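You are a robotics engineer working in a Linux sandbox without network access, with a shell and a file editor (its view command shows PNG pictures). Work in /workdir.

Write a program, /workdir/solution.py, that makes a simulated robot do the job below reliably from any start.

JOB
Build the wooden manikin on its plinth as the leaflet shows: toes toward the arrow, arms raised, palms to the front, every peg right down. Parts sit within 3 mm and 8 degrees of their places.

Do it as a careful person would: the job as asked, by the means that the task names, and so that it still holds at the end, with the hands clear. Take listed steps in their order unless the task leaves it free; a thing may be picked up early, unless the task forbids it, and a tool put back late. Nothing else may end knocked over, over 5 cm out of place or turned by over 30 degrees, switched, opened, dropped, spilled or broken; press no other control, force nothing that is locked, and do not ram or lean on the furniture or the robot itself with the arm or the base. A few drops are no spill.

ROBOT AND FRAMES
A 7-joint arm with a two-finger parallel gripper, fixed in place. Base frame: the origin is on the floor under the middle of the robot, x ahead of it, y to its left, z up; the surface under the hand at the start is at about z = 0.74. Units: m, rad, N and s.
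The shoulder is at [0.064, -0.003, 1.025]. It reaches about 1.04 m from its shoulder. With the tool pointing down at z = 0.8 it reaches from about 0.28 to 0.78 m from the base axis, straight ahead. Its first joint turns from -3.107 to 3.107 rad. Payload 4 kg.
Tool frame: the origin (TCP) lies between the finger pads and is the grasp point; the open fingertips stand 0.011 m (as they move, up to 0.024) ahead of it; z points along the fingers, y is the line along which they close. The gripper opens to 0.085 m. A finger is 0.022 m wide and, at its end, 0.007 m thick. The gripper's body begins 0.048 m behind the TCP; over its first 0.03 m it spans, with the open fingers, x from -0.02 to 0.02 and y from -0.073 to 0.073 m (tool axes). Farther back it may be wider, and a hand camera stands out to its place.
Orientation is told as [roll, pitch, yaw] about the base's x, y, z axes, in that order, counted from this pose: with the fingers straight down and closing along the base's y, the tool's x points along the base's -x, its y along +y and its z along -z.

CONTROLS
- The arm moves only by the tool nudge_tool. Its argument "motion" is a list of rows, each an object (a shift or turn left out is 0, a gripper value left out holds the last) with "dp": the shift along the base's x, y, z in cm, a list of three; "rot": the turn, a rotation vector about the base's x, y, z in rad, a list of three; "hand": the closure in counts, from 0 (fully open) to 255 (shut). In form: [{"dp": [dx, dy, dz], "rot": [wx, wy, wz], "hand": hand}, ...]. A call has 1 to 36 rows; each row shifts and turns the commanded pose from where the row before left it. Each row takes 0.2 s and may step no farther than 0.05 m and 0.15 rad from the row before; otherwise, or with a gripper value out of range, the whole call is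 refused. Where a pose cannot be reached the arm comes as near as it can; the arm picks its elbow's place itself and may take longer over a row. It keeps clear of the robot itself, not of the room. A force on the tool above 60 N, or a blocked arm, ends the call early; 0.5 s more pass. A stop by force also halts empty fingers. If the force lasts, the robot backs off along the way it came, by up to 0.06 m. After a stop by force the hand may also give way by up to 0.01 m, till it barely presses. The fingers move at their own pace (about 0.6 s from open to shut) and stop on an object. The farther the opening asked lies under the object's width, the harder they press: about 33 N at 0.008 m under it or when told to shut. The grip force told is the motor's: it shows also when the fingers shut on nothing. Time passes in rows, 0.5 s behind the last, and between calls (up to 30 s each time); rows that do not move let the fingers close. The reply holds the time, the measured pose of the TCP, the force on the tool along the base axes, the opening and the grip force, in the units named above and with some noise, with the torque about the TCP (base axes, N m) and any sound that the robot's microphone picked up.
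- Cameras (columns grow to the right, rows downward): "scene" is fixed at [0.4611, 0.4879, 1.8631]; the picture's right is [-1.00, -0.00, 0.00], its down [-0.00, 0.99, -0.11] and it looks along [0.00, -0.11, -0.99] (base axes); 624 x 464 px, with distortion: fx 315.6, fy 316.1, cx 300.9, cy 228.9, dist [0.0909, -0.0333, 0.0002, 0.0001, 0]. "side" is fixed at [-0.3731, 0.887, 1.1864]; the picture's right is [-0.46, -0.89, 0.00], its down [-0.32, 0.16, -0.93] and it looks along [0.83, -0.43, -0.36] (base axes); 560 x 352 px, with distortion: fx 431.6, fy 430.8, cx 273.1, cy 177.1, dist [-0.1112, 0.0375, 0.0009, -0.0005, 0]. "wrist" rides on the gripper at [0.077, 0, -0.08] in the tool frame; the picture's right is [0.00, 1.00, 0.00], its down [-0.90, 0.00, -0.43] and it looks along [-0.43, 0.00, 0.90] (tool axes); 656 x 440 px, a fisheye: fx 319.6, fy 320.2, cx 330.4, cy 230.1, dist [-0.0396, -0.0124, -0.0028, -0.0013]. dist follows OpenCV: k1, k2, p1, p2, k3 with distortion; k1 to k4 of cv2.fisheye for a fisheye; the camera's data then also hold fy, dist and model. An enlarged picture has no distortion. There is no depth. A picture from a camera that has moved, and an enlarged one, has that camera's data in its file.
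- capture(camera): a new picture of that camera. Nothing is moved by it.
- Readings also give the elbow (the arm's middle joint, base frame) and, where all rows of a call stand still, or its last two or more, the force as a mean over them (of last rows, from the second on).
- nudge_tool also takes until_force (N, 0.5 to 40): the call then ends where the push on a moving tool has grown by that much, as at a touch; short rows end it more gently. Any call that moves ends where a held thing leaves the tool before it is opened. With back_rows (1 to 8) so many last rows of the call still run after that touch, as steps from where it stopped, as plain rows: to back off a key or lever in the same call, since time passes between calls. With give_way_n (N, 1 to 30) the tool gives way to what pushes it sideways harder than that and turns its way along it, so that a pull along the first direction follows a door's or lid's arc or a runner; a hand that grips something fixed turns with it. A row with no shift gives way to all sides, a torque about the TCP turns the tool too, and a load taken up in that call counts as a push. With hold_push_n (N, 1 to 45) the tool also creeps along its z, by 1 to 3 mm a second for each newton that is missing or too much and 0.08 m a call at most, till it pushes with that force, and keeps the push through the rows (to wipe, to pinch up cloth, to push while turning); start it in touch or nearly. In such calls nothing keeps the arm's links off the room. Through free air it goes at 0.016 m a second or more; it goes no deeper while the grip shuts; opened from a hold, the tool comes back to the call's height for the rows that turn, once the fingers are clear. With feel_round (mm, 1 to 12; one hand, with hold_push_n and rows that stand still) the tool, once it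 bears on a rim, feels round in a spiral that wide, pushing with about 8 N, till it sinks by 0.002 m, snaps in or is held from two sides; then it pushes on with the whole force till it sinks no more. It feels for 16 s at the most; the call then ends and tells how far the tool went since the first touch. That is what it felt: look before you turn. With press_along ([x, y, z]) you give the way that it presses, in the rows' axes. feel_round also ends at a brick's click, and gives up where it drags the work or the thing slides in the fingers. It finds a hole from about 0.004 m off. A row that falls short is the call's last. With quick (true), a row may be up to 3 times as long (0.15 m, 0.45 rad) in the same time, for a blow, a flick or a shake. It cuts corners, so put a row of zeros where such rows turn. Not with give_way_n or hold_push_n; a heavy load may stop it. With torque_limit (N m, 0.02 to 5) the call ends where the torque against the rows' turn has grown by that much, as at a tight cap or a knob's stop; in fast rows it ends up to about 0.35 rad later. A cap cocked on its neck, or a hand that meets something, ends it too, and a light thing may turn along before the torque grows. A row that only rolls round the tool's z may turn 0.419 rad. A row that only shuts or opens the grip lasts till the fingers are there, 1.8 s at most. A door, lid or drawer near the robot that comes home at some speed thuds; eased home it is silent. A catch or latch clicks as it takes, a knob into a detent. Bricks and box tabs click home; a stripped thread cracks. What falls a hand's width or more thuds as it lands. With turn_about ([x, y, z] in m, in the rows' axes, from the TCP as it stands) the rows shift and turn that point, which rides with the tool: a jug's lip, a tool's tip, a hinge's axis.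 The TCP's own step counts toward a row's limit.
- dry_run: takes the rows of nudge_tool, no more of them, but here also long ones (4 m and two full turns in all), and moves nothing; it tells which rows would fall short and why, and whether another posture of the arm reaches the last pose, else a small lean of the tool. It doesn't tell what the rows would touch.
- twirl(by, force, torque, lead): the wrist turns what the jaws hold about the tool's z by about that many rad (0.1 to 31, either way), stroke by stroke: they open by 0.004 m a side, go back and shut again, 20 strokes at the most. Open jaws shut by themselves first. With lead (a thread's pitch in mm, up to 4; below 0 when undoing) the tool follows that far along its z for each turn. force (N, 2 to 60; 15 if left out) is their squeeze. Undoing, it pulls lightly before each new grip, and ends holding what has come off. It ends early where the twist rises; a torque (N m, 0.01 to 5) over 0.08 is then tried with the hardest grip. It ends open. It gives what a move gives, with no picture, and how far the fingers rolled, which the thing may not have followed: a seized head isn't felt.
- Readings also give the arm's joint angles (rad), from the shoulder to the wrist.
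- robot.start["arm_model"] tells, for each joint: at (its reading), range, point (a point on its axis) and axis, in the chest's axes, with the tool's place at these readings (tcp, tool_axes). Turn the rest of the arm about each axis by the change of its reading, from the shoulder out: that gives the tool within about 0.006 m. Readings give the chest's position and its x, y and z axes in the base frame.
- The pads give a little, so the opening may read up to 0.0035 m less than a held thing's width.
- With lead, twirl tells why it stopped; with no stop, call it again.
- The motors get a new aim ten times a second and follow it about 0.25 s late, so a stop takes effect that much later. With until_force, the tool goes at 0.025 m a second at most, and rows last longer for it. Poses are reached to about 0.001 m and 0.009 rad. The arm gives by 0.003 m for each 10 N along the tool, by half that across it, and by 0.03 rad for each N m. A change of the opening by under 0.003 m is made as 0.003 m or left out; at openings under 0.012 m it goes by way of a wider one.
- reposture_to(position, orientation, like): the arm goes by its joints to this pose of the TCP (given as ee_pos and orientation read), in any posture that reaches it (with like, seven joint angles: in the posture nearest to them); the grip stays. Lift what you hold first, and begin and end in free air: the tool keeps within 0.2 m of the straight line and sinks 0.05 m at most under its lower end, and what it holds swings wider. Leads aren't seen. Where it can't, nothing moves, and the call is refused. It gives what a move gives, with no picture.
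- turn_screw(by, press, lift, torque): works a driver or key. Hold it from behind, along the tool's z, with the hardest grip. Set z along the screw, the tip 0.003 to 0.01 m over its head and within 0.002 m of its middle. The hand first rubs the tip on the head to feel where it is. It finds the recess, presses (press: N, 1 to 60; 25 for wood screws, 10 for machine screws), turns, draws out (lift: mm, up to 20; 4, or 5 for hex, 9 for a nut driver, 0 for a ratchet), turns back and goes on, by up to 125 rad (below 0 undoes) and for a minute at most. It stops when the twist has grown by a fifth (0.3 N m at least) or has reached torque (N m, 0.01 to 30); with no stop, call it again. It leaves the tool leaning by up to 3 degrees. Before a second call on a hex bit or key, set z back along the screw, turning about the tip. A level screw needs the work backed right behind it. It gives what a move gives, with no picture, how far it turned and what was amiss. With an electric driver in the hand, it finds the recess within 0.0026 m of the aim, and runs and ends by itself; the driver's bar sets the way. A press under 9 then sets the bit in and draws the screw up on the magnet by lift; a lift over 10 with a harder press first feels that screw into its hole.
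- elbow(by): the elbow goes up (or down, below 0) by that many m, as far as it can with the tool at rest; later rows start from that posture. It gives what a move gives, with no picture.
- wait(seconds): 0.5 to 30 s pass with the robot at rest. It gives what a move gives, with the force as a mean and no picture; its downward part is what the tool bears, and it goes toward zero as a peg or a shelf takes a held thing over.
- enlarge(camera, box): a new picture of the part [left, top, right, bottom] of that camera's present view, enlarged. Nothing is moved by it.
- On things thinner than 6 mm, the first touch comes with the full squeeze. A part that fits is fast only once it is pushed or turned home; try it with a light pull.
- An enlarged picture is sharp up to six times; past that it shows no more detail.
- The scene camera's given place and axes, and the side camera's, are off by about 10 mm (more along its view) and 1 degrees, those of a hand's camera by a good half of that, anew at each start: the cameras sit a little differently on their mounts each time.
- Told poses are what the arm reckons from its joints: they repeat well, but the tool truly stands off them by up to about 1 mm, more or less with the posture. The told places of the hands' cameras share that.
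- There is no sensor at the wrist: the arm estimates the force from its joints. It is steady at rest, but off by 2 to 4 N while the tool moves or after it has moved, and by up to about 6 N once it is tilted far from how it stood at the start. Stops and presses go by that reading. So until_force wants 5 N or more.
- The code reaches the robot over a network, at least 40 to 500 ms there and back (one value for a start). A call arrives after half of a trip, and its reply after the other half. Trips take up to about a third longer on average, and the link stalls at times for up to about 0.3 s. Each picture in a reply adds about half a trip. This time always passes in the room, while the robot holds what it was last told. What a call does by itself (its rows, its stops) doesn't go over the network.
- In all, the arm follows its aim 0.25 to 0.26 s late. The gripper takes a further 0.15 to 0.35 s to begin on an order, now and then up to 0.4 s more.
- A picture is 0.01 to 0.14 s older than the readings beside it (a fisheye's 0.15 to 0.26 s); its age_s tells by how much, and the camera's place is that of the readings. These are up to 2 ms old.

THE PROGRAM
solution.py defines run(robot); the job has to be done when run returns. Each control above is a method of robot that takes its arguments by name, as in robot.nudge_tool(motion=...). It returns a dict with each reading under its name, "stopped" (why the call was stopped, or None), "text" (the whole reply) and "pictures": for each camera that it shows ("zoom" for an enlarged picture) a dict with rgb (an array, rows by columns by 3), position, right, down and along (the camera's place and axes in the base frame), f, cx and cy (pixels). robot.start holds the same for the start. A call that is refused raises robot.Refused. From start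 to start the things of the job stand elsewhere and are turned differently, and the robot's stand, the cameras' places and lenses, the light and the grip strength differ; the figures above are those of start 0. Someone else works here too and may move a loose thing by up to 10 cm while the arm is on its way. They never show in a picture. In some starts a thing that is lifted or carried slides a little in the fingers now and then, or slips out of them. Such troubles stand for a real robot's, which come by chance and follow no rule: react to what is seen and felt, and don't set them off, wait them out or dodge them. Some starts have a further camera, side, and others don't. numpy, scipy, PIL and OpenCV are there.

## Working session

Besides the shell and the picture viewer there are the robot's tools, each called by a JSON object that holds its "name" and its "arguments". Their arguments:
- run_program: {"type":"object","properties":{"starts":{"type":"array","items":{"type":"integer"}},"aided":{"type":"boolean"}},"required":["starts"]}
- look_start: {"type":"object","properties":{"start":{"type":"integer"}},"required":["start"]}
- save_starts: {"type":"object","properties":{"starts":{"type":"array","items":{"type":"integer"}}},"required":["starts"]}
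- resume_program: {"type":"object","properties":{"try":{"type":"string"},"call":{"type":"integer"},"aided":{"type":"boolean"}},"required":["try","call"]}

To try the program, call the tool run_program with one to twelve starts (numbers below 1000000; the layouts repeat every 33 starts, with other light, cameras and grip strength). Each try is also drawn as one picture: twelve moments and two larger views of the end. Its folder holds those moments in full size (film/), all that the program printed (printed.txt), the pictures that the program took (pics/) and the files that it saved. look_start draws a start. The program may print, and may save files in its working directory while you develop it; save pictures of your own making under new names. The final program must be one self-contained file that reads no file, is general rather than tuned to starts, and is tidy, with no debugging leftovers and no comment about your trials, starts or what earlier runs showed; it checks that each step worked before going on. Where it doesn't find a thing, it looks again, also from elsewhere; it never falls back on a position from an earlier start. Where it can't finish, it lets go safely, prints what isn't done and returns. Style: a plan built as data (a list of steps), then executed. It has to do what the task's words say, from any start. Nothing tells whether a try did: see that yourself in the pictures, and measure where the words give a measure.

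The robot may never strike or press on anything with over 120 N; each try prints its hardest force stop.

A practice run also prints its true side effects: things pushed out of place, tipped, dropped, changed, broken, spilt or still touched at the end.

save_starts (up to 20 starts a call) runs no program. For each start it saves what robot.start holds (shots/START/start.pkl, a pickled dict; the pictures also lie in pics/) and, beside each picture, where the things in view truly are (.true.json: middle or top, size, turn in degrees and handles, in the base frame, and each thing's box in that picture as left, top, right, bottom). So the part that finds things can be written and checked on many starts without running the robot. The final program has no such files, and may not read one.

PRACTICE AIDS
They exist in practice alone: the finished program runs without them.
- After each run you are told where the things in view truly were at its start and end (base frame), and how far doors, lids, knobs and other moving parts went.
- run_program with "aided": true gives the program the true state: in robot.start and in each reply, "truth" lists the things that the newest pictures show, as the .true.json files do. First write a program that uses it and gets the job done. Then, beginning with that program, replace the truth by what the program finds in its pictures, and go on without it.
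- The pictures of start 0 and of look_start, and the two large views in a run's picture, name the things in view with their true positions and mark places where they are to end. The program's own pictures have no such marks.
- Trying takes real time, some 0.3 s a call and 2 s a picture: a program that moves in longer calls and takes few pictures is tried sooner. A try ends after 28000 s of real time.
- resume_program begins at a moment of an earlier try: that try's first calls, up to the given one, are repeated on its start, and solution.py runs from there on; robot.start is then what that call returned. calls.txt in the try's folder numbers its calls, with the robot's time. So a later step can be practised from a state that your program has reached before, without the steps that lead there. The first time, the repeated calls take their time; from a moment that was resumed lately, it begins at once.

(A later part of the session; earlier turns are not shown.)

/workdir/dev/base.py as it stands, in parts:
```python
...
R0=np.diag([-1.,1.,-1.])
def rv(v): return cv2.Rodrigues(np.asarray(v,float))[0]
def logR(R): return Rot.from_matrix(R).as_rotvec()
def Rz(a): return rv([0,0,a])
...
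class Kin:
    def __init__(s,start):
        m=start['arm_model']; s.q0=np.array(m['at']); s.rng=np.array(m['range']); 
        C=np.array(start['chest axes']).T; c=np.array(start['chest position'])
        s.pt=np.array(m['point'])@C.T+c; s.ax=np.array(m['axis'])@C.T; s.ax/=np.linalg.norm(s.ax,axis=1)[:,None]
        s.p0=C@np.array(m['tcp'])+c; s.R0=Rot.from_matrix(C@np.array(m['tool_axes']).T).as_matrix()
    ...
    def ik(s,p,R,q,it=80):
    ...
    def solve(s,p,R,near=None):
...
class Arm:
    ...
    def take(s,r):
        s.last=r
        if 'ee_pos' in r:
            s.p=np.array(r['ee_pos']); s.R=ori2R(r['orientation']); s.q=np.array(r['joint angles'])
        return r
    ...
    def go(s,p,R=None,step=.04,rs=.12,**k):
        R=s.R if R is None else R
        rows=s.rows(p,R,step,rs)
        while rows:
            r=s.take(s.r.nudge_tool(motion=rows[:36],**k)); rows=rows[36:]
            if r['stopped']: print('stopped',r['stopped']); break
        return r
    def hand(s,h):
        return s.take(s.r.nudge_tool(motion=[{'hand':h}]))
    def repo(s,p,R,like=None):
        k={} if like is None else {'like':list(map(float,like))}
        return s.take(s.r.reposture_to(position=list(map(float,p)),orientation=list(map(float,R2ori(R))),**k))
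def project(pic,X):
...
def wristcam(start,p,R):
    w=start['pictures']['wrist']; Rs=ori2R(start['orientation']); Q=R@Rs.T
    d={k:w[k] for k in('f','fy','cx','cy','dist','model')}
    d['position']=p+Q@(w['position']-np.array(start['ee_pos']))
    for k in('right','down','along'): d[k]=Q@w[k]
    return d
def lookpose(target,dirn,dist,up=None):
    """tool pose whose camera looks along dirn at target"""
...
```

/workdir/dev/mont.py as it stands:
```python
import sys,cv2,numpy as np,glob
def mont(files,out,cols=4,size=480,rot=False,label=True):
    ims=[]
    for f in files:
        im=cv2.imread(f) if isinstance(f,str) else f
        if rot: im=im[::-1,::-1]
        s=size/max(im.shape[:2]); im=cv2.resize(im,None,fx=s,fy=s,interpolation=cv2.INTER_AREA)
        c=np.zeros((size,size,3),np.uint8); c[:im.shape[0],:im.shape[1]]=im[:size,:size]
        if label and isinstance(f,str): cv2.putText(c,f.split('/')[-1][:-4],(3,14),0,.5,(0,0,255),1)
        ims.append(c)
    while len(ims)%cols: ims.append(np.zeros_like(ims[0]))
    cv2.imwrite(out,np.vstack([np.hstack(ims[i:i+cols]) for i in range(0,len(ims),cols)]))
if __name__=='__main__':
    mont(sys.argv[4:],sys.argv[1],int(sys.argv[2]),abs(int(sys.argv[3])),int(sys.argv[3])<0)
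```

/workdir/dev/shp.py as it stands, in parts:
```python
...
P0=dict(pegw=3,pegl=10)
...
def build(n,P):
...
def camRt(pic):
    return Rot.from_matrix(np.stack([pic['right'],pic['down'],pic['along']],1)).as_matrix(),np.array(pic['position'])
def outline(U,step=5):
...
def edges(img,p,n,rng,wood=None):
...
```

View /workdir/tmp/a.png

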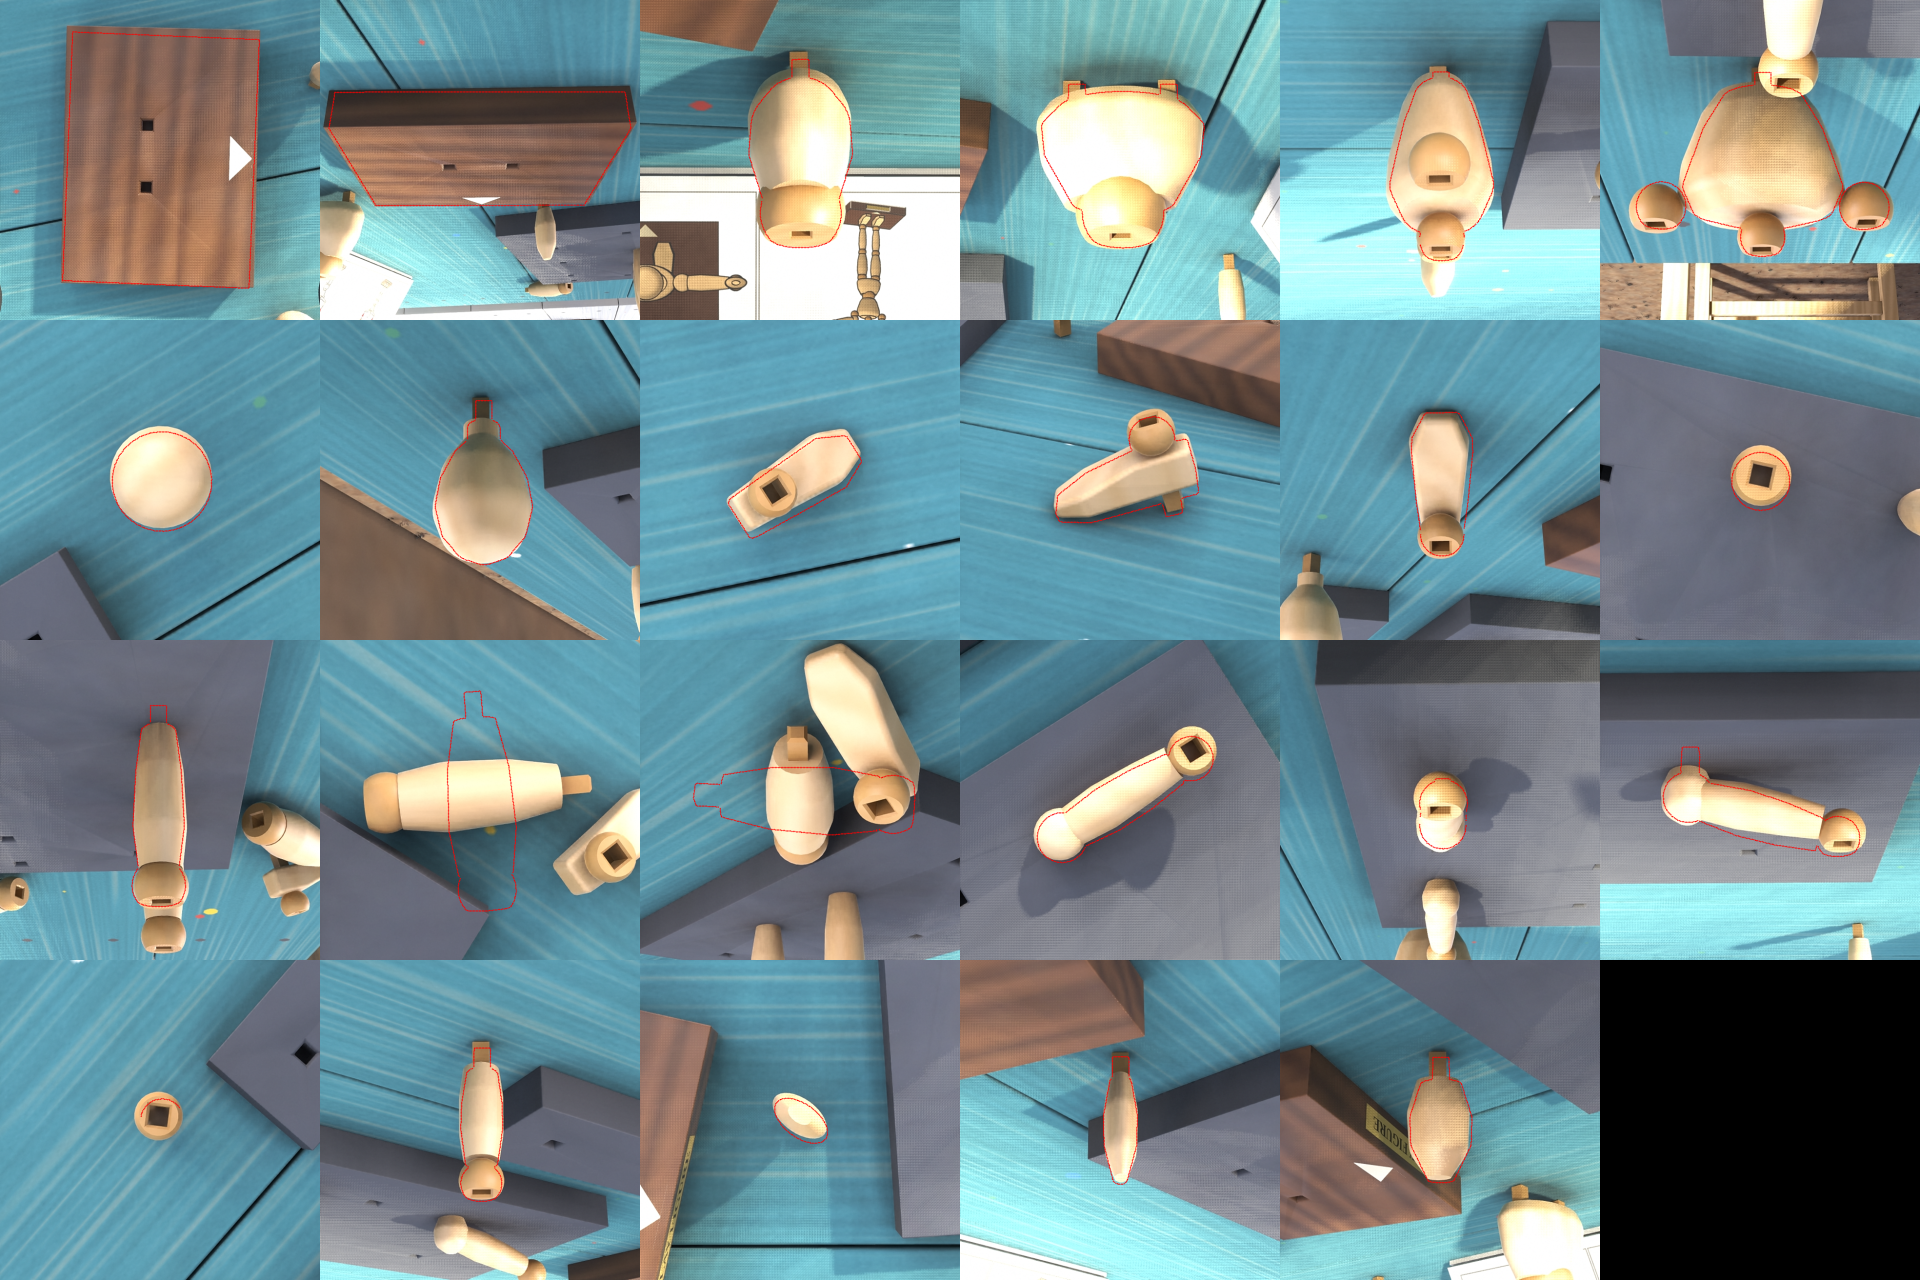

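```bash
cd /workdir/dev; cat > fitshape.py <<'E'
from shp import *
import sys,json,os
from mont import mont
np.set_printoptions(precision=3,suppress=True,linewidth=160)
P=dict(P0)
if os.path.exists('P.json'): P.update(json.load(open('P.json')))
Pprior=dict(P)
def ctr(n):
    X=np.vstack(build(n,P)); return (X.max(0)+X.min(0))/2
def hyps(n,t):
    y=np.radians(t['yaw']); tl=np.radians(t['tilt']); out=[]
    for k in range(4 if t['tilt']>2 else 1):
        R=Rz(y)@rv(Rz(k*np.pi/2)@[tl,0,0]); out.append(R)
    if t['tilt']>60:
        out+= [Rz(y+k*np.pi/2)@rv([tl,0,0])@Rz(j*np.pi/2) for k in range(4) for j in range(4)]
    return [(R,np.array(t['centre'])-R@ctr(n)) for R in out]
views=[];objs={};nd=0
for run,st in [a.split(':') for a in sys.argv[1:]]:
    L=pickle.load(open(f'/workdir/runs/{run}/log.pkl','rb'))
    T=json.load(open(f'/workdir/shots/{st}/pics/000_scene.true.json'))['things']+json.load(open(f'/workdir/shots/{st}/pics/000_side.true.json'))['things']
    for l in L:
        n=l['tag'].split('_')[0]; t=min(T,key=lambda t:np.linalg.norm(t['centre']-l['X'])); key=(nd,tuple(t['centre']))
        C,o=camRt(l['pic']); pic=l['pic']
        v=dict(d=nd,n=n,key=key,C=C,o=o,f=pic['f'],c=np.array([pic['cx'],pic['cy']]),img=cv2.GaussianBlur(pic['rgb'].astype(np.float32),(0,0),1),rgb=pic['rgb'],dv=np.zeros(6))
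        views.append(v); objs.setdefault(key,dict(n=n,t=t,views=[]))['views'].append(v)
    nd+=1
HE=np.zeros((nd,7))
def proj(v,X,R,p,he=None,dv=None):
    he=HE[v['d']] if he is None else he; dv=v['dv'] if dv is None else dv
    C=v['C']@rv(he[:3]+dv[:3]); o=v['o']+v['C']@(he[3:6]+dv[3:])
    c=(X@R.T+p-o)@C; return c[:,:2]/c[:,2:]*v['f']*(1+he[6])+v['c']
for ob in objs.values():
    best=None
    for R,p in hyps(ob['n'],ob['t']):
        sc=0
        for v in ob['views']:
            m=np.zeros(v['rgb'].shape[:2],np.uint8)
            for X in build(ob['n'],P): cv2.fillConvexPoly(m,cv2.convexHull(proj(v,X,R,p).astype(np.int32)),1)
            w=v['img'][...,0]>v['img'][...,2]; sc+=(w&(m>0)).sum()/max(m.sum(),1)
        if best is None or sc>best[0]: best=(sc,R,p)
    ob['R'],ob['p']=best[1:]; ob['seated']=ob['n'] in('shin','arm') and ob['t']['tilt']<2
keys=[k for k in P if not k.startswith('plinth')]; ko={k:i for i,k in enumerate(keys)}
oi={k:len(keys)+7*nd+6*i for i,k in enumerate(objs)}; v0=len(keys)+7*nd+6*len(objs); NP=v0+6*len(views)
for it,(rng,sig,shape) in enumerate([(20,6,0)]*4+[(10,3,0)]*3+[(8,2,1)]*4+[(4,1,1)]*4+[(3,.5,1)]*5):
    H=np.zeros((NP,NP)); b=np.zeros(NP); res=[]
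    B={n:build(n,P) for n in set(v['n'] for v in views)}
    D={n:{k:build(n,{**P,k:P[k]+.01}) for k in keys if k.startswith(n+'.') or k.startswith('peg')} if shape else {} for n in B}
    for iv,v in enumerate(views):
        ob=objs[v['key']]; R,p=ob['R'],ob['p']; ps=B[v['n']]
        ol=outline([proj(v,X,R,p) for X in ps],3)
        pts=lambda ps:np.vstack([X[i]*(1-w[:,None])+X[j]*w[:,None] for X,(i,j,w,_,_) in zip(ps,ol)])
        X=pts(ps); nn=np.vstack([o[4] for o in ol]); u=proj(v,X,R,p)
        e,w=edges(v['img'],u,nn,rng)
        if ob['seated']: w*=X[:,2]>-1e-4
        w=w/(1+(e/sig)**2)**2/.5**2*.3
        v['show']=(u,nn,e,w); res.append(np.median(np.abs(e)))
        J=[];I=[]
        def col(i,u2,h): I.append(i); J.append(((u2-u)*nn).sum(1)/h)
        for k,ps2 in D[v['n']].items(): col(ko[k],proj(v,pts(ps2),R,p),.01)
        for a in range(7): col(len(keys)+7*v['d']+a,proj(v,X,R,p,HE[v['d']]+np.eye(7)[a]*1e-5),1e-5)
        for a in range(6): col(v0+6*iv+a,proj(v,X,R,p,None,v['dv']+np.eye(6)[a]*1e-5),1e-5)
        for a in range(3):
            col(oi[v['key']]+a,proj(v,X,rv(np.eye(3)[a]*1e-5)@R,p),1e-5); col(oi[v['key']]+3+a,proj(v,X,R,p+np.eye(3)[a]*1e-5),1e-5)
        J=np.array(J).T; H[np.ix_(I,I)]+=J.T@(J*w[:,None]); b[I]+=J.T@(w*e)
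    def prior(i,x,s): H[i,i]+=1/s**2; b[i]-=x/s**2
    for k in keys: prior(ko[k],P[k]-Pprior[k],.05 if k=='hand.k' else 1.5); H[ko[k],ko[k]]+=1
    for d in range(nd):
        for a,s in enumerate([.01]*3+[.006]*3+[float(os.environ.get('FS',1e-5))]): prior(len(keys)+7*d+a,HE[d,a],s)
    for iv,v in enumerate(views):
        for a,s in enumerate([.0012]*3+[.0004]*3): prior(v0+6*iv+a,v['dv'][a],s)
    for k,ob in objs.items():
        for a in range(6): H[oi[k]+a,oi[k]+a]+=1/(.1 if a<3 else .005)**2
        if ob['t']['tilt']==0:
            w=logR(ob['R']@Rz(-np.radians(ob['t']['yaw'])))
            for a,s in enumerate([.003,.003,.01]): prior(oi[k]+a,w[a],s)
    x=np.linalg.solve(H,b)
    if shape:
        for k in keys: P[k]+=x[ko[k]]
    HE+=x[len(keys):len(keys)+7*nd].reshape(nd,7)
    for iv,v in enumerate(views): v['dv']=v['dv']+x[v0+6*iv:v0+6*iv+6]
    for k,ob in objs.items(): ob['R']=rv(x[oi[k]:oi[k]+3])@ob['R']; ob['p']=ob['p']+x[oi[k]+3:oi[k]+6]
print('res',np.array(res)); print('HE mrad mm',HE*1e3); print('dv rms',np.sqrt(np.mean([v['dv']**2 for v in views],0))*1e3)
Cov=np.linalg.inv(H); sd=np.sqrt(np.diag(Cov))
for n in ['peg','foot','shin','thigh','hips','chest','head','arm','forearm','hand']:
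    print(n,' '.join(f"{k.split('.')[-1]}={P[k]:.2f}"+('?' if sd[ko[k]]>.4 else '') for k in keys if k.startswith(n+('.' if n!='peg' else ''))))
    if n!='peg': X=np.vstack(build(n,P)); print('    size',(X.max(0)-X.min(0))*1e3)
for k,ob in objs.items():
    X=np.vstack(build(ob['n'],P))@ob['R'].T+ob['p']
    print(ob['n'],'ctr err',(ob['R']@ctr(ob['n'])+ob['p']-ob['t']['centre'])*1e3,'zmin %.4f'%X[:,2].min(),'tilt %.1f'%np.degrees(np.arccos(ob['R'][2,2])))
json.dump(P,open('Pout.json','w'))
ims=[]
for v in views:
    im=v['rgb'][...,::-1].copy(); u,nn,e,w=v['show']
    for q,ww in zip(u,w): cv2.circle(im,tuple(np.round(q*8).astype(int)),8,(0,0,255) if ww<.3 else (0,160,0),-1,cv2.LINE_AA,3)
    lo=np.maximum(u.min(0)-15,0).astype(int); hi=(u.max(0)+15).astype(int)
    c=im[lo[1]:hi[1],lo[0]:hi[0]]; ims.append(c)
for i in range(0,len(ims),24): mont(ims[i:i+24],f'/workdir/tmp/fit{i//24}.png',6,320)
E
time FS=0.02 python3 fitshape.py 007_start3:3 | grep -A1 HE; python3 fitshape.py 007_start3:3
```

```text
HE mrad mm [[-1.363  0.367 11.321  0.246  0.881  7.137 -0.255]]
dv rms [0.31  0.161 0.107 0.052 0.106 0.09 ]
res [0.134 0.135 0.134 0.131 0.402 0.315 0.033 0.35  0.375 0.16  0.368 0.118 0.096 0.077 0.139 0.099 0.894 0.362 0.091 0.094 0.055 0.125 0.103]
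HE mrad mm [[-2.065  0.246 11.503  0.298  0.772  7.124 -0.   ]]
dv rms [0.245 0.137 0.109 0.057 0.105 0.057]
peg pegw=3.05 pegl=10.51
foot yh=10.99 wh=6.86 ym=-28.61 wm=10.02 yt=-40.15 wt=6.23 hh=14.37 yk=-8.57? hk=14.08 ht=5.40 bz=21.43 br=8.05 top=26.23 bev=1.41
    size [20.039 51.138 36.733]
shin r0=6.27 z1=16.05? r1=8.47 z2=37.86 r2=9.11 z3=53.02? r3=7.26 bz=58.84 br=9.08 top=64.15
    size [18.214 18.214 74.653]
thigh r0=7.89 z1=16.48 r1=11.09 z2=39.25 r2=12.27 z3=54.70 r3=9.86 bz=59.93 br=10.57 top=66.35
    size [24.537 24.537 76.855]
hips r0=26.12 s0=16.23 z1=6.21 r1=29.63 s1=18.33 z2=21.88 r2=27.23 s2=16.87 z3=36.67 r3=19.12 s3=11.70 bz=39.15 br=15.08 top=48.24 px=17.06
    size [59.257 36.667 58.748]
chest r0=16.07 s0=10.28 z1=10.35 r1=22.37 s1=14.02 z2=34.95 r2=28.45 s2=18.95 z3=45.28 r3=24.07 s3=14.08 z4=48.62 r4=16.64? s4=7.60? bz=53.56 br=8.01 top=58.32 sx=35.14 sz=43.84 sr=9.03 stop=49.30
    size [88.272 37.893 68.824]
head r0=6.08? z1=14.83 r1=12.65 z2=20.37? r2=14.66 z3=31.69 r3=16.82 z4=42.10 r4=14.20 z5=47.91 r5=9.59 z6=50.58 r6=2.56? nr=6.31 nz=5.94?
    size [33.646 33.646 61.084]
arm r0=7.27 z1=13.10? r1=8.20 z2=28.72? r2=7.21 z3=41.41? r3=5.87 ang=14.98? x0=5.42? zz0=10.13? hz=9.11? hr=9.09 ex=51.89 ez=24.73? er=8.05 top=29.53?
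    size [69.004 18.171 40.037]
forearm r0=6.46 z1=10.75? r1=7.74 z2=24.25? r2=7.61 z3=34.53 r3=6.13 bz=41.63 br=7.57 top=46.17
    size [15.472 15.472 56.677]
hand r0=7.55 z1=12.12 r1=10.86 z2=27.02 r2=9.88 z3=36.14 r3=4.11 k=0.55
    size [21.717 12.024 46.641]
plinth ctr err [-0.798  0.005  0.538] zmin 0.7405 tilt 0.0
hips ctr err [-0.742 -0.089  0.287] zmin 0.7409 tilt 0.0
chest ctr err [-0.434 -0.31   0.305] zmin 0.7409 tilt 0.1
head ctr err [-0.402  0.106  0.509] zmin 0.7410 tilt 0.0
foot ctr err [-0.696 -0.297  0.933] zmin 0.7406 tilt 16.4
shin ctr err [-0.743  0.138  1.137] zmin 0.7478 tilt 0.0
thigh ctr err [-0.425 -0.882  0.019] zmin 0.7403 tilt 86.9
arm ctr err [-0.71   0.443  0.56 ] zmin 0.7474 tilt 2.1
forearm ctr err [-0.8   -0.368  0.076] zmin 0.7407 tilt 0.0
hand ctr err [-0.625 -0.217  0.179] zmin 0.7409 tilt 0.1
real	0m3.069s
user	0m4.381s
sys	0m0.284s
```

View /workdir/tmp/fit0.png

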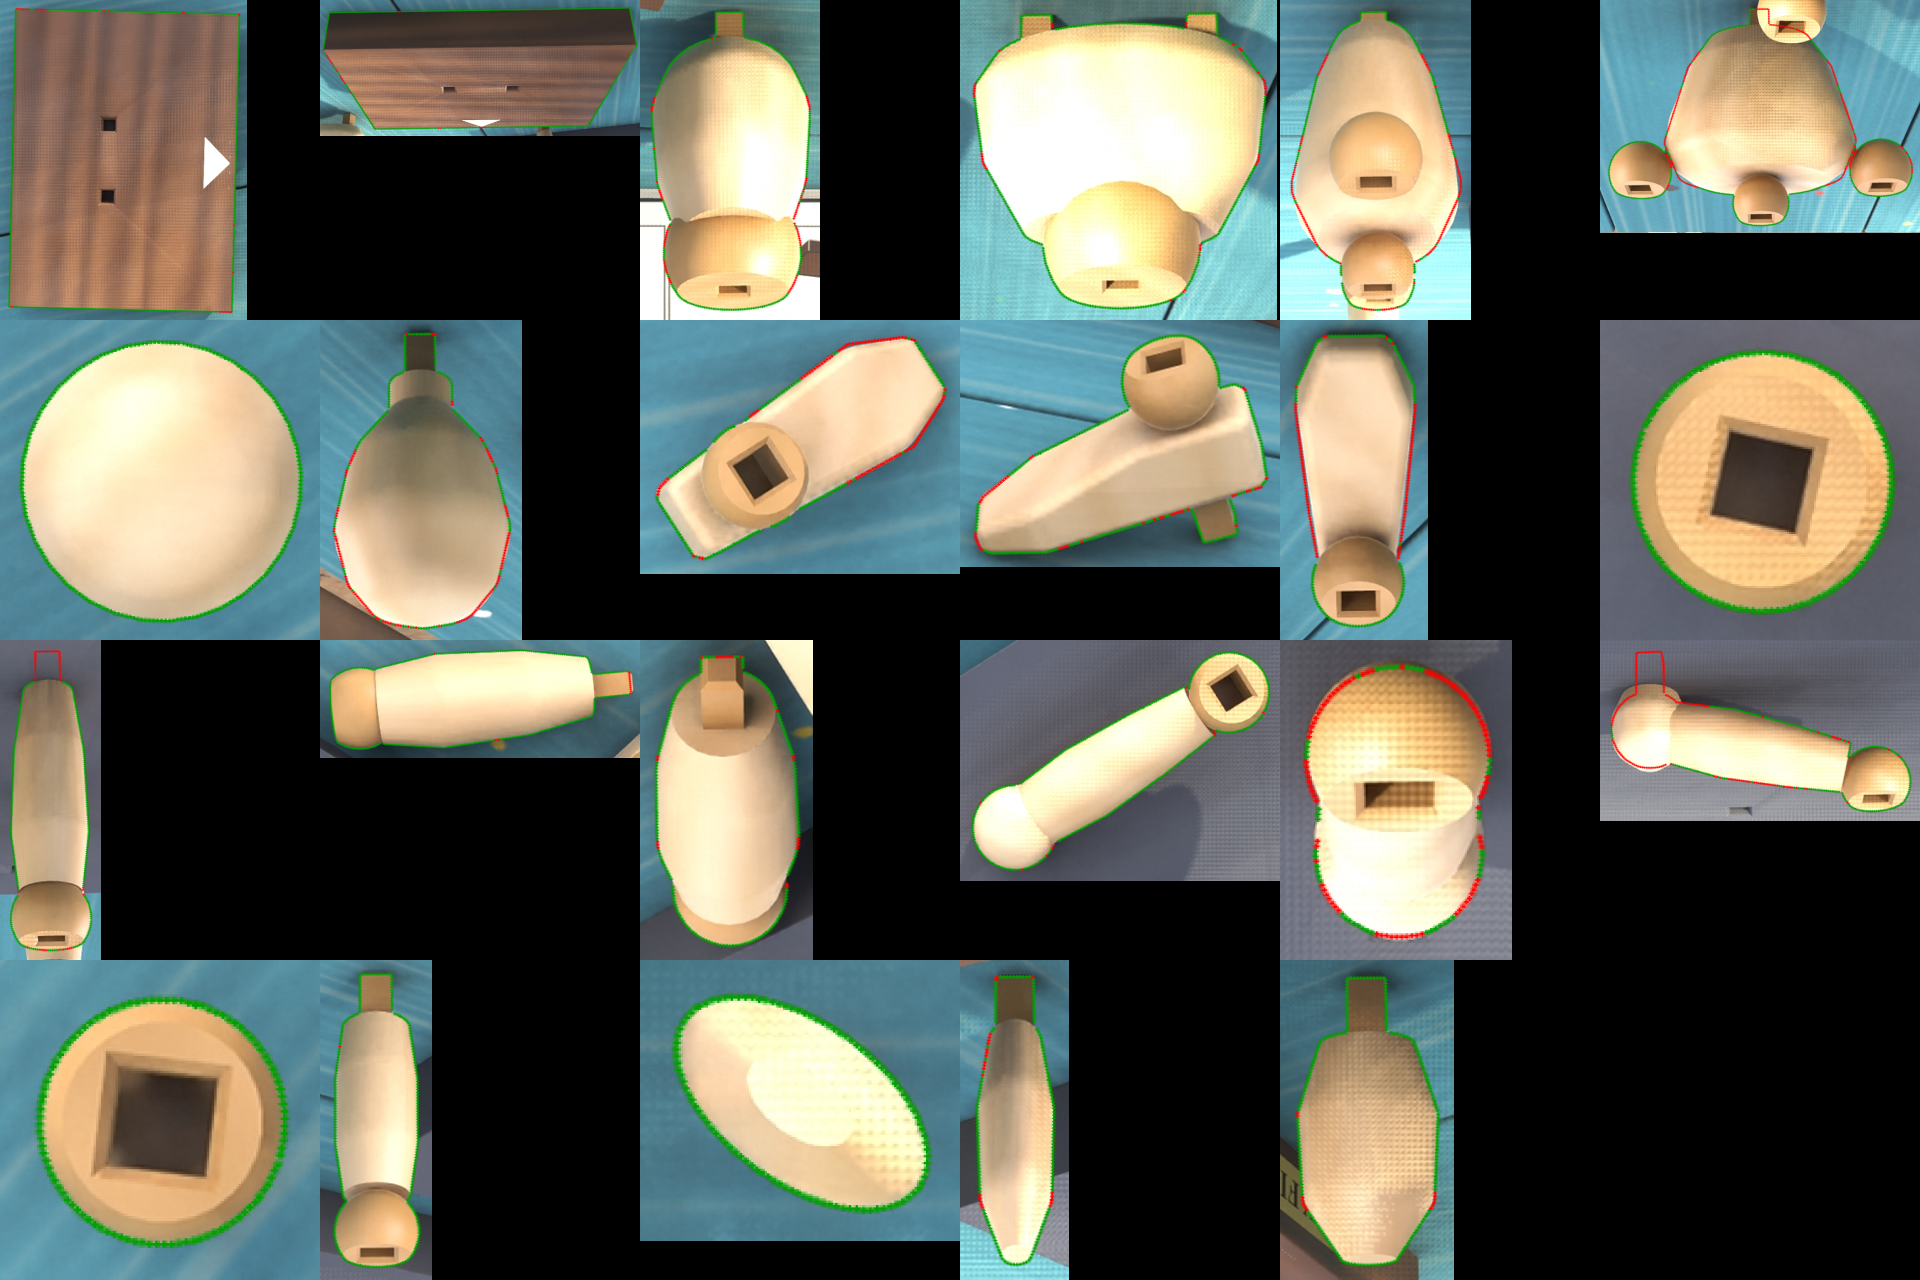

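```bash
cd /workdir; cp dev/Pout.json dev/P.json; cat > solution.py <<'E'
import sys; sys.path.insert(0,'/workdir/dev')
from base import *
LOG=[]
def zoom(A,X,size,tag=''):
    cam=wristcam(A.r.start,A.p,A.R); u=project(cam,X)[0]; d=np.linalg.norm(X-cam['position'])
    h=size/2/d*cam['f']
    box=[int(max(0,u[0]-h)),int(max(0,u[1]-h)),int(min(656,u[0]+h)),int(min(440,u[1]+h))]
    r=A.r.enlarge(camera='wrist',box=box); 
    LOG.append(dict(tag=tag,X=X,p=A.p,R=A.R,q=A.q,pic=r['pictures']['zoom'],box=box))
def look(A,X,az,el,dist,flip=False):
    a=np.array([np.cos(az)*np.cos(el),np.sin(az)*np.cos(el),-np.sin(el)]); right=np.array([np.sin(az),-np.cos(az),0])*(-1 if flip else 1)
    p,R=lookpose(X,a,dist,right)
    if np.hypot(*p[:2])>.68 or p[2]<.86: return False
    q=A.kin.solve(p,R,A.q)
    if q is None: return False
    try:
        if A.p[2]<.97: A.go([A.p[0],A.p[1],.98])
        hi=np.array([p[0],p[1],max(p[2],.98)])
        r=A.repo(hi,R,A.kin.ik(hi,R,q) if A.kin.ik(hi,R,q) is not None else q)
        A.go(p,R)
        A.take(A.r.wait(seconds=.5))
    except A.r.Refused as e:
        return False
    return True
def run(robot):
    A=Arm(robot)
    T=robot.start['truth']
    G=[]
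    s=robot.start['pictures']['side']; p=np.array([.45,.2,1.02]); az=np.arctan2(*(s['position']-p)[1::-1])
    if any(t['tilt']==143 for t in T):
      for k,h in ((0,0),(0,200),(1,200)):
        for j in (0,1):
            R=Rz(az+k*np.pi/2+j*np.pi)@R0; q=A.kin.solve(p,R)
            if q is not None and abs(q[6])<2.5: break
        A.repo(p,R,q); A.hand(h); A.take(robot.wait(seconds=1)); u=project(s,p+[0,0,.08])[0]; d=.15/np.linalg.norm(s['position']-p)*s['f']
        r=robot.enlarge(camera='side',box=[int(max(0,u[0]-d)),int(max(0,u[1]-d)),int(u[0]+d),int(u[1]+d)]); G.append((A.p,A.R,A.last['opening'],r['pictures']['zoom'],robot.capture(camera='wrist')['pictures']['wrist']))
      for h in (0,40,80,120,160,190,210,220,230,240,255,230,210,190,0):
        r=A.hand(h); print(h,r['opening'],r['grasp_force'],r['t'])
      pickle.dump(G,open('grip.pkl','wb'))
    for t in T:
        X=np.array(t['centre']); n=t['name'].split()[-1]; yaw=np.radians(t['yaw'])
        if not(n in('plinth','head','chest','hips') or (n!='thigh' and t['tilt']>20)): continue
        az0=np.arctan2(X[1],X[0])
        size=.17 if n=='plinth' else .1
        for da,el,fl in ((np.pi,1.5,False),(np.pi/2,.75,False),(-np.pi/2,.75,False),(1,.42,True),(-1,.42,True),(0,1,True)):
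            if look(A,X,az0+da,el,.25,fl): zoom(A,X,size,n+'_s')
    print(len(LOG))
    pickle.dump(LOG,open('log.pkl','wb'))
E
```

```text
(no output)
```

{"name": "run_program", "arguments": {"starts": [14,17,6], "aided": true}}

```text
start 14: the program ran to its end; ended at 118 s after 65 calls; force stops 0; side effects: none; picture: runs/008_start14/film.png
truly, at the start (base frame, m): weighted plinth middle [0.514, 0.404, 0.75], turned -121.0 degrees; manikin hips middle [0.203, 0.554, 0.77], turned 142.0 degrees; manikin chest middle [0.88, 0.14, 0.756], turned -140.0 degrees; manikin head middle [0.637, 0.129, 0.771], turned 114.0 degrees; manikin foot middle [0.291, 0.532, 0.754], turned -97.0 degrees; manikin shin middle [0.327, 0.657, 0.784], turned -43.0 degrees; manikin thigh middle [0.449, 0.484, 0.752], turned -9.0 degrees; manikin upper arm middle [0.599, 0.332, 0.754], turned -136.0 degrees; manikin forearm middle [0.501, 0.135, 0.769], turned 86.0 degrees; manikin hand middle [0.398, 0.427, 0.764], turned 56.0 degrees; manikin foot middle [0.173, 0.637, 0.754], turned -50.0 degrees; manikin shin middle [0.371, 0.616, 0.784], turned -43.0 degrees; manikin thigh middle [0.355, 0.369, 0.752], turned 71.0 degrees; manikin upper arm middle [0.737, 0.168, 0.766], turned -55.0 degrees; manikin forearm middle [0.625, 0.515, 0.769], turned 61.0 degrees; manikin hand middle [0.591, 0.082, 0.764], turned 1.0 degrees
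truly, at the end (base frame, m): weighted plinth middle [0.514, 0.404, 0.75], turned -121.0 degrees; manikin hips middle [0.203, 0.554, 0.77], turned 142.0 degrees; manikin chest middle [0.88, 0.14, 0.756], turned -140.0 degrees; manikin head middle [0.637, 0.129, 0.771], turned 114.0 degrees; manikin foot middle [0.291, 0.532, 0.754], turned -97.0 degrees; manikin shin middle [0.327, 0.657, 0.784], turned -43.0 degrees; manikin thigh middle [0.449, 0.484, 0.752], turned -9.0 degrees; manikin upper arm middle [0.599, 0.332, 0.754], turned -136.0 degrees; manikin forearm middle [0.501, 0.135, 0.769], turned 86.0 degrees; manikin hand middle [0.398, 0.427, 0.764], turned 56.0 degrees; manikin foot middle [0.173, 0.637, 0.754], turned -50.0 degrees; manikin shin middle [0.371, 0.616, 0.784], turned -43.0 degrees; manikin thigh middle [0.355, 0.369, 0.752], turned 71.0 degrees; manikin upper arm middle [0.737, 0.168, 0.766], turned -55.0 degrees; manikin forearm middle [0.625, 0.515, 0.769], turned 61.0 degrees; manikin hand middle [0.591, 0.082, 0.764], turned 1.0 degrees
0 0.0853 0.0 21.3
40 0.0719 0.1 22.6
80 0.058 0.0 23.9
120 0.0453 0.0 25.2
160 0.0319 0.2 26.4
190 0.022 0.0 27.7
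210 0.0152 0.1 29.0
220 0.0112 0.1 30.4
230 0.0084 0.0 32.0
240 0.0053 0.1 33.4
255 0.0 26.1 34.4
230 0.0081 0.2 35.7
210 0.0149 0.1 37.0
190 0.022 0.0 38.2
0 0.0853 0.0 40.1
7

start 17: the program ran to its end; ended at 46 s after 19 calls; force stops 0; side effects: none; picture: runs/008_start17/film.png
truly, at the start (base frame, m): weighted plinth middle [0.458, 0.393, 0.75], turned -41.0 degrees; manikin hips middle [0.245, 0.803, 0.757], turned 13.0 degrees; manikin chest middle [0.843, 0.306, 0.775], turned 51.0 degrees; manikin head middle [0.616, 0.041, 0.771], turned -76.0 degrees; manikin foot middle [0.414, 0.513, 0.754], turned 131.0 degrees; manikin shin middle [0.252, 0.599, 0.784], turned -36.0 degrees; manikin thigh middle [0.216, 0.547, 0.755], turned 7.0 degrees; manikin upper arm middle [0.572, 0.234, 0.766], turned 135.0 degrees; manikin forearm middle [0.437, 0.092, 0.769], turned -20.0 degrees; manikin hand middle [0.422, 0.311, 0.764], turned 108.0 degrees; manikin foot middle [0.296, 0.376, 0.754], turned -129.0 degrees; manikin shin middle [0.3, 0.563, 0.784], turned -36.0 degrees; manikin thigh middle [0.263, 0.417, 0.752], turned -179.0 degrees; manikin upper arm middle [0.767, 0.055, 0.747], turned -5.0 degrees; manikin forearm middle [0.74, 0.265, 0.769], turned 78.0 degrees; manikin hand middle [0.373, 0.259, 0.764], turned 22.0 degrees
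truly, at the end (base frame, m): weighted plinth middle [0.458, 0.393, 0.75], turned -41.0 degrees; manikin hips middle [0.245, 0.803, 0.757], turned 13.0 degrees; manikin chest middle [0.843, 0.306, 0.775], turned 51.0 degrees; manikin head middle [0.616, 0.041, 0.771], turned -76.0 degrees; manikin foot middle [0.414, 0.513, 0.754], turned 131.0 degrees; manikin shin middle [0.252, 0.599, 0.784], turned -36.0 degrees; manikin thigh middle [0.216, 0.547, 0.755], turned 7.0 degrees; manikin upper arm middle [0.572, 0.234, 0.766], turned 135.0 degrees; manikin forearm middle [0.437, 0.092, 0.769], turned -20.0 degrees; manikin hand middle [0.422, 0.311, 0.764], turned 108.0 degrees; manikin foot middle [0.296, 0.376, 0.754], turned -129.0 degrees; manikin shin middle [0.3, 0.563, 0.784], turned -36.0 degrees; manikin thigh middle [0.263, 0.417, 0.752], turned -179.0 degrees; manikin upper arm middle [0.767, 0.055, 0.747], turned -5.0 degrees; manikin forearm middle [0.74, 0.265, 0.769], turned 78.0 degrees; manikin hand middle [0.373, 0.259, 0.764], turned 22.0 degrees
4

start 6: the program ran to its end; ended at 108 s after 44 calls; force stops 0; side effects: none; picture: runs/008_start6/film.png
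truly, at the start (base frame, m): weighted plinth middle [0.456, 0.452, 0.75], turned -49.0 degrees; manikin hips middle [0.252, 0.674, 0.77], turned -130.0 degrees; manikin chest middle [0.726, 0.39, 0.775], turned -52.0 degrees; manikin head middle [0.49, 0.312, 0.771], turned 13.0 degrees; manikin foot middle [0.396, 0.544, 0.754], turned -26.0 degrees; manikin shin middle [0.11, 0.564, 0.784], turned -44.0 degrees; manikin thigh middle [0.369, 0.408, 0.751], turned -40.0 degrees; manikin upper arm middle [0.497, 0.224, 0.766], turned 134.0 degrees; manikin forearm middle [0.583, 0.469, 0.769], turned 124.0 degrees; manikin hand middle [0.451, 0.059, 0.764], turned 155.0 degrees; manikin foot middle [0.296, 0.596, 0.749], turned -39.0 degrees; manikin shin middle [0.153, 0.522, 0.784], turned -44.0 degrees; manikin thigh middle [0.186, 0.401, 0.752], turned -104.0 degrees; manikin upper arm middle [0.659, 0.041, 0.747], turned 168.0 degrees; manikin forearm middle [0.728, 0.258, 0.769], turned 49.0 degrees; manikin hand middle [0.246, 0.327, 0.764], turned -85.0 degrees
truly, at the end (base frame, m): weighted plinth middle [0.456, 0.452, 0.75], turned -49.0 degrees; manikin hips middle [0.252, 0.674, 0.77], turned -130.0 degrees; manikin chest middle [0.726, 0.39, 0.775], turned -52.0 degrees; manikin head middle [0.49, 0.312, 0.771], turned 13.0 degrees; manikin foot middle [0.396, 0.544, 0.754], turned -26.0 degrees; manikin shin middle [0.11, 0.564, 0.784], turned -44.0 degrees; manikin thigh middle [0.369, 0.408, 0.751], turned -40.0 degrees; manikin upper arm middle [0.497, 0.224, 0.766], turned 134.0 degrees; manikin forearm middle [0.583, 0.469, 0.769], turned 124.0 degrees; manikin hand middle [0.451, 0.059, 0.764], turned 155.0 degrees; manikin foot middle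 [0.296, 0.596, 0.749], turned -39.0 degrees; manikin shin middle [0.153, 0.522, 0.784], turned -44.0 degrees; manikin thigh middle [0.186, 0.401, 0.752], turned -104.0 degrees; manikin upper arm middle [0.659, 0.041, 0.747], turned 168.0 degrees; manikin forearm middle [0.728, 0.258, 0.769], turned 49.0 degrees; manikin hand middle [0.246, 0.327, 0.764], turned -85.0 degrees
9
```

```bash
ls -d /workdir/runs/*; ls -l --time-style=full-iso /workdir/runs/*/log.pkl /workdir/runs/*/solution.py
```

```text
/workdir/runs/004_start3
/workdir/runs/005_start3
/workdir/runs/006_start3
/workdir/runs/007_start3
/workdir/runs/008_start14
/workdir/runs/008_start17
/workdir/runs/008_start6
-rw-r--r-- 1 agent agent     1057 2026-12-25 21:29:53.008052494 +0000 /workdir/runs/004_start3/solution.py
-rw-r--r-- 1 agent agent     1147 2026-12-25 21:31:53.213266902 +0000 /workdir/runs/005_start3/solution.py
-rw-r--r-- 1 agent agent     1129 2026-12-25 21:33:00.014592434 +0000 /workdir/runs/006_start3/solution.py
-rw-r--r-- 1 agent agent 29765618 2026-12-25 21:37:54.749464747 +0000 /workdir/runs/007_start3/log.pkl
-rw-r--r-- 1 agent agent     1936 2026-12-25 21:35:06.656212433 +0000 /workdir/runs/007_start3/solution.py
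-rw-r--r-- 1 agent agent  9041984 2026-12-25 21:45:14.197445012 +0000 /workdir/runs/008_start14/log.pkl
-rw-r--r-- 1 agent agent     2519 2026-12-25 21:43:44.597161646 +0000 /workdir/runs/008_start14/solution.py
-rw-r--r-- 1 agent agent  5166913 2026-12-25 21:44:17.841447543 +0000 /workdir/runs/008_start17/log.pkl
-rw-r--r-- 1 agent agent     2519 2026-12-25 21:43:45.729932504 +0000 /workdir/runs/008_start17/solution.py
-rw-r--r-- 1 agent agent 11625354 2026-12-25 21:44:59.281445682 +0000 /workdir/runs/008_start6/log.pkl
-rw-r--r-- 1 agent agent     2519 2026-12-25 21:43:46.003276164 +0000 /workdir/runs/008_start6/solution.py
```

```bash
cd /workdir/dev; python3 - <<'E'
from shp import *
from mont import mont
G=pickle.load(open('/workdir/runs/008_start14/grip.pkl','rb'))
ims=[]
for p,R,op,z,w in G:
    im=z['rgb'][...,::-1].copy()
    for a in range(-12,13,2):
        for ax in (0,1):
            for zz in range(-20,4,2):
                X=np.zeros(3); X[ax]=a*.01; X[2]=zz*.01
                if abs((R[:,ax])@z['along'])<.6:
                    u=project(z,p+R@X)[0]; cv2.circle(im,tuple(u.astype(int)),2 if a and zz else 3,(0,0,255) if a and zz else (0,255,0),-1)
    ims.append(im); print(op,z['position'],p,R[:,0])
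ims.append(G[1][4]['rgb'][...,::-1])
mont(ims,'/workdir/tmp/a.png',2,640)
ims=[]
for s in (14,17,6):
    for l in pickle.load(open(f'/workdir/runs/008_start{s}/log.pkl','rb')):
        ims.append(l['pic']['rgb'][...,::-1])
mont(ims,'/workdir/tmp/b.png',5,320)
E
```

```text
0.0853 [ 0.9012 -0.5466  1.16  ] [0.4501 0.1994 1.0201] [-0.52165965  0.85315134  0.002     ]
0.0189 [ 0.9012 -0.5466  1.16  ] [0.4501 0.1994 1.0202] [-0.51653138  0.85626593  0.002     ]
0.0189 [ 0.9012 -0.5466  1.16  ] [0.4501 0.1998 1.0202] [0.85429884 0.51977831 0.002     ]
```

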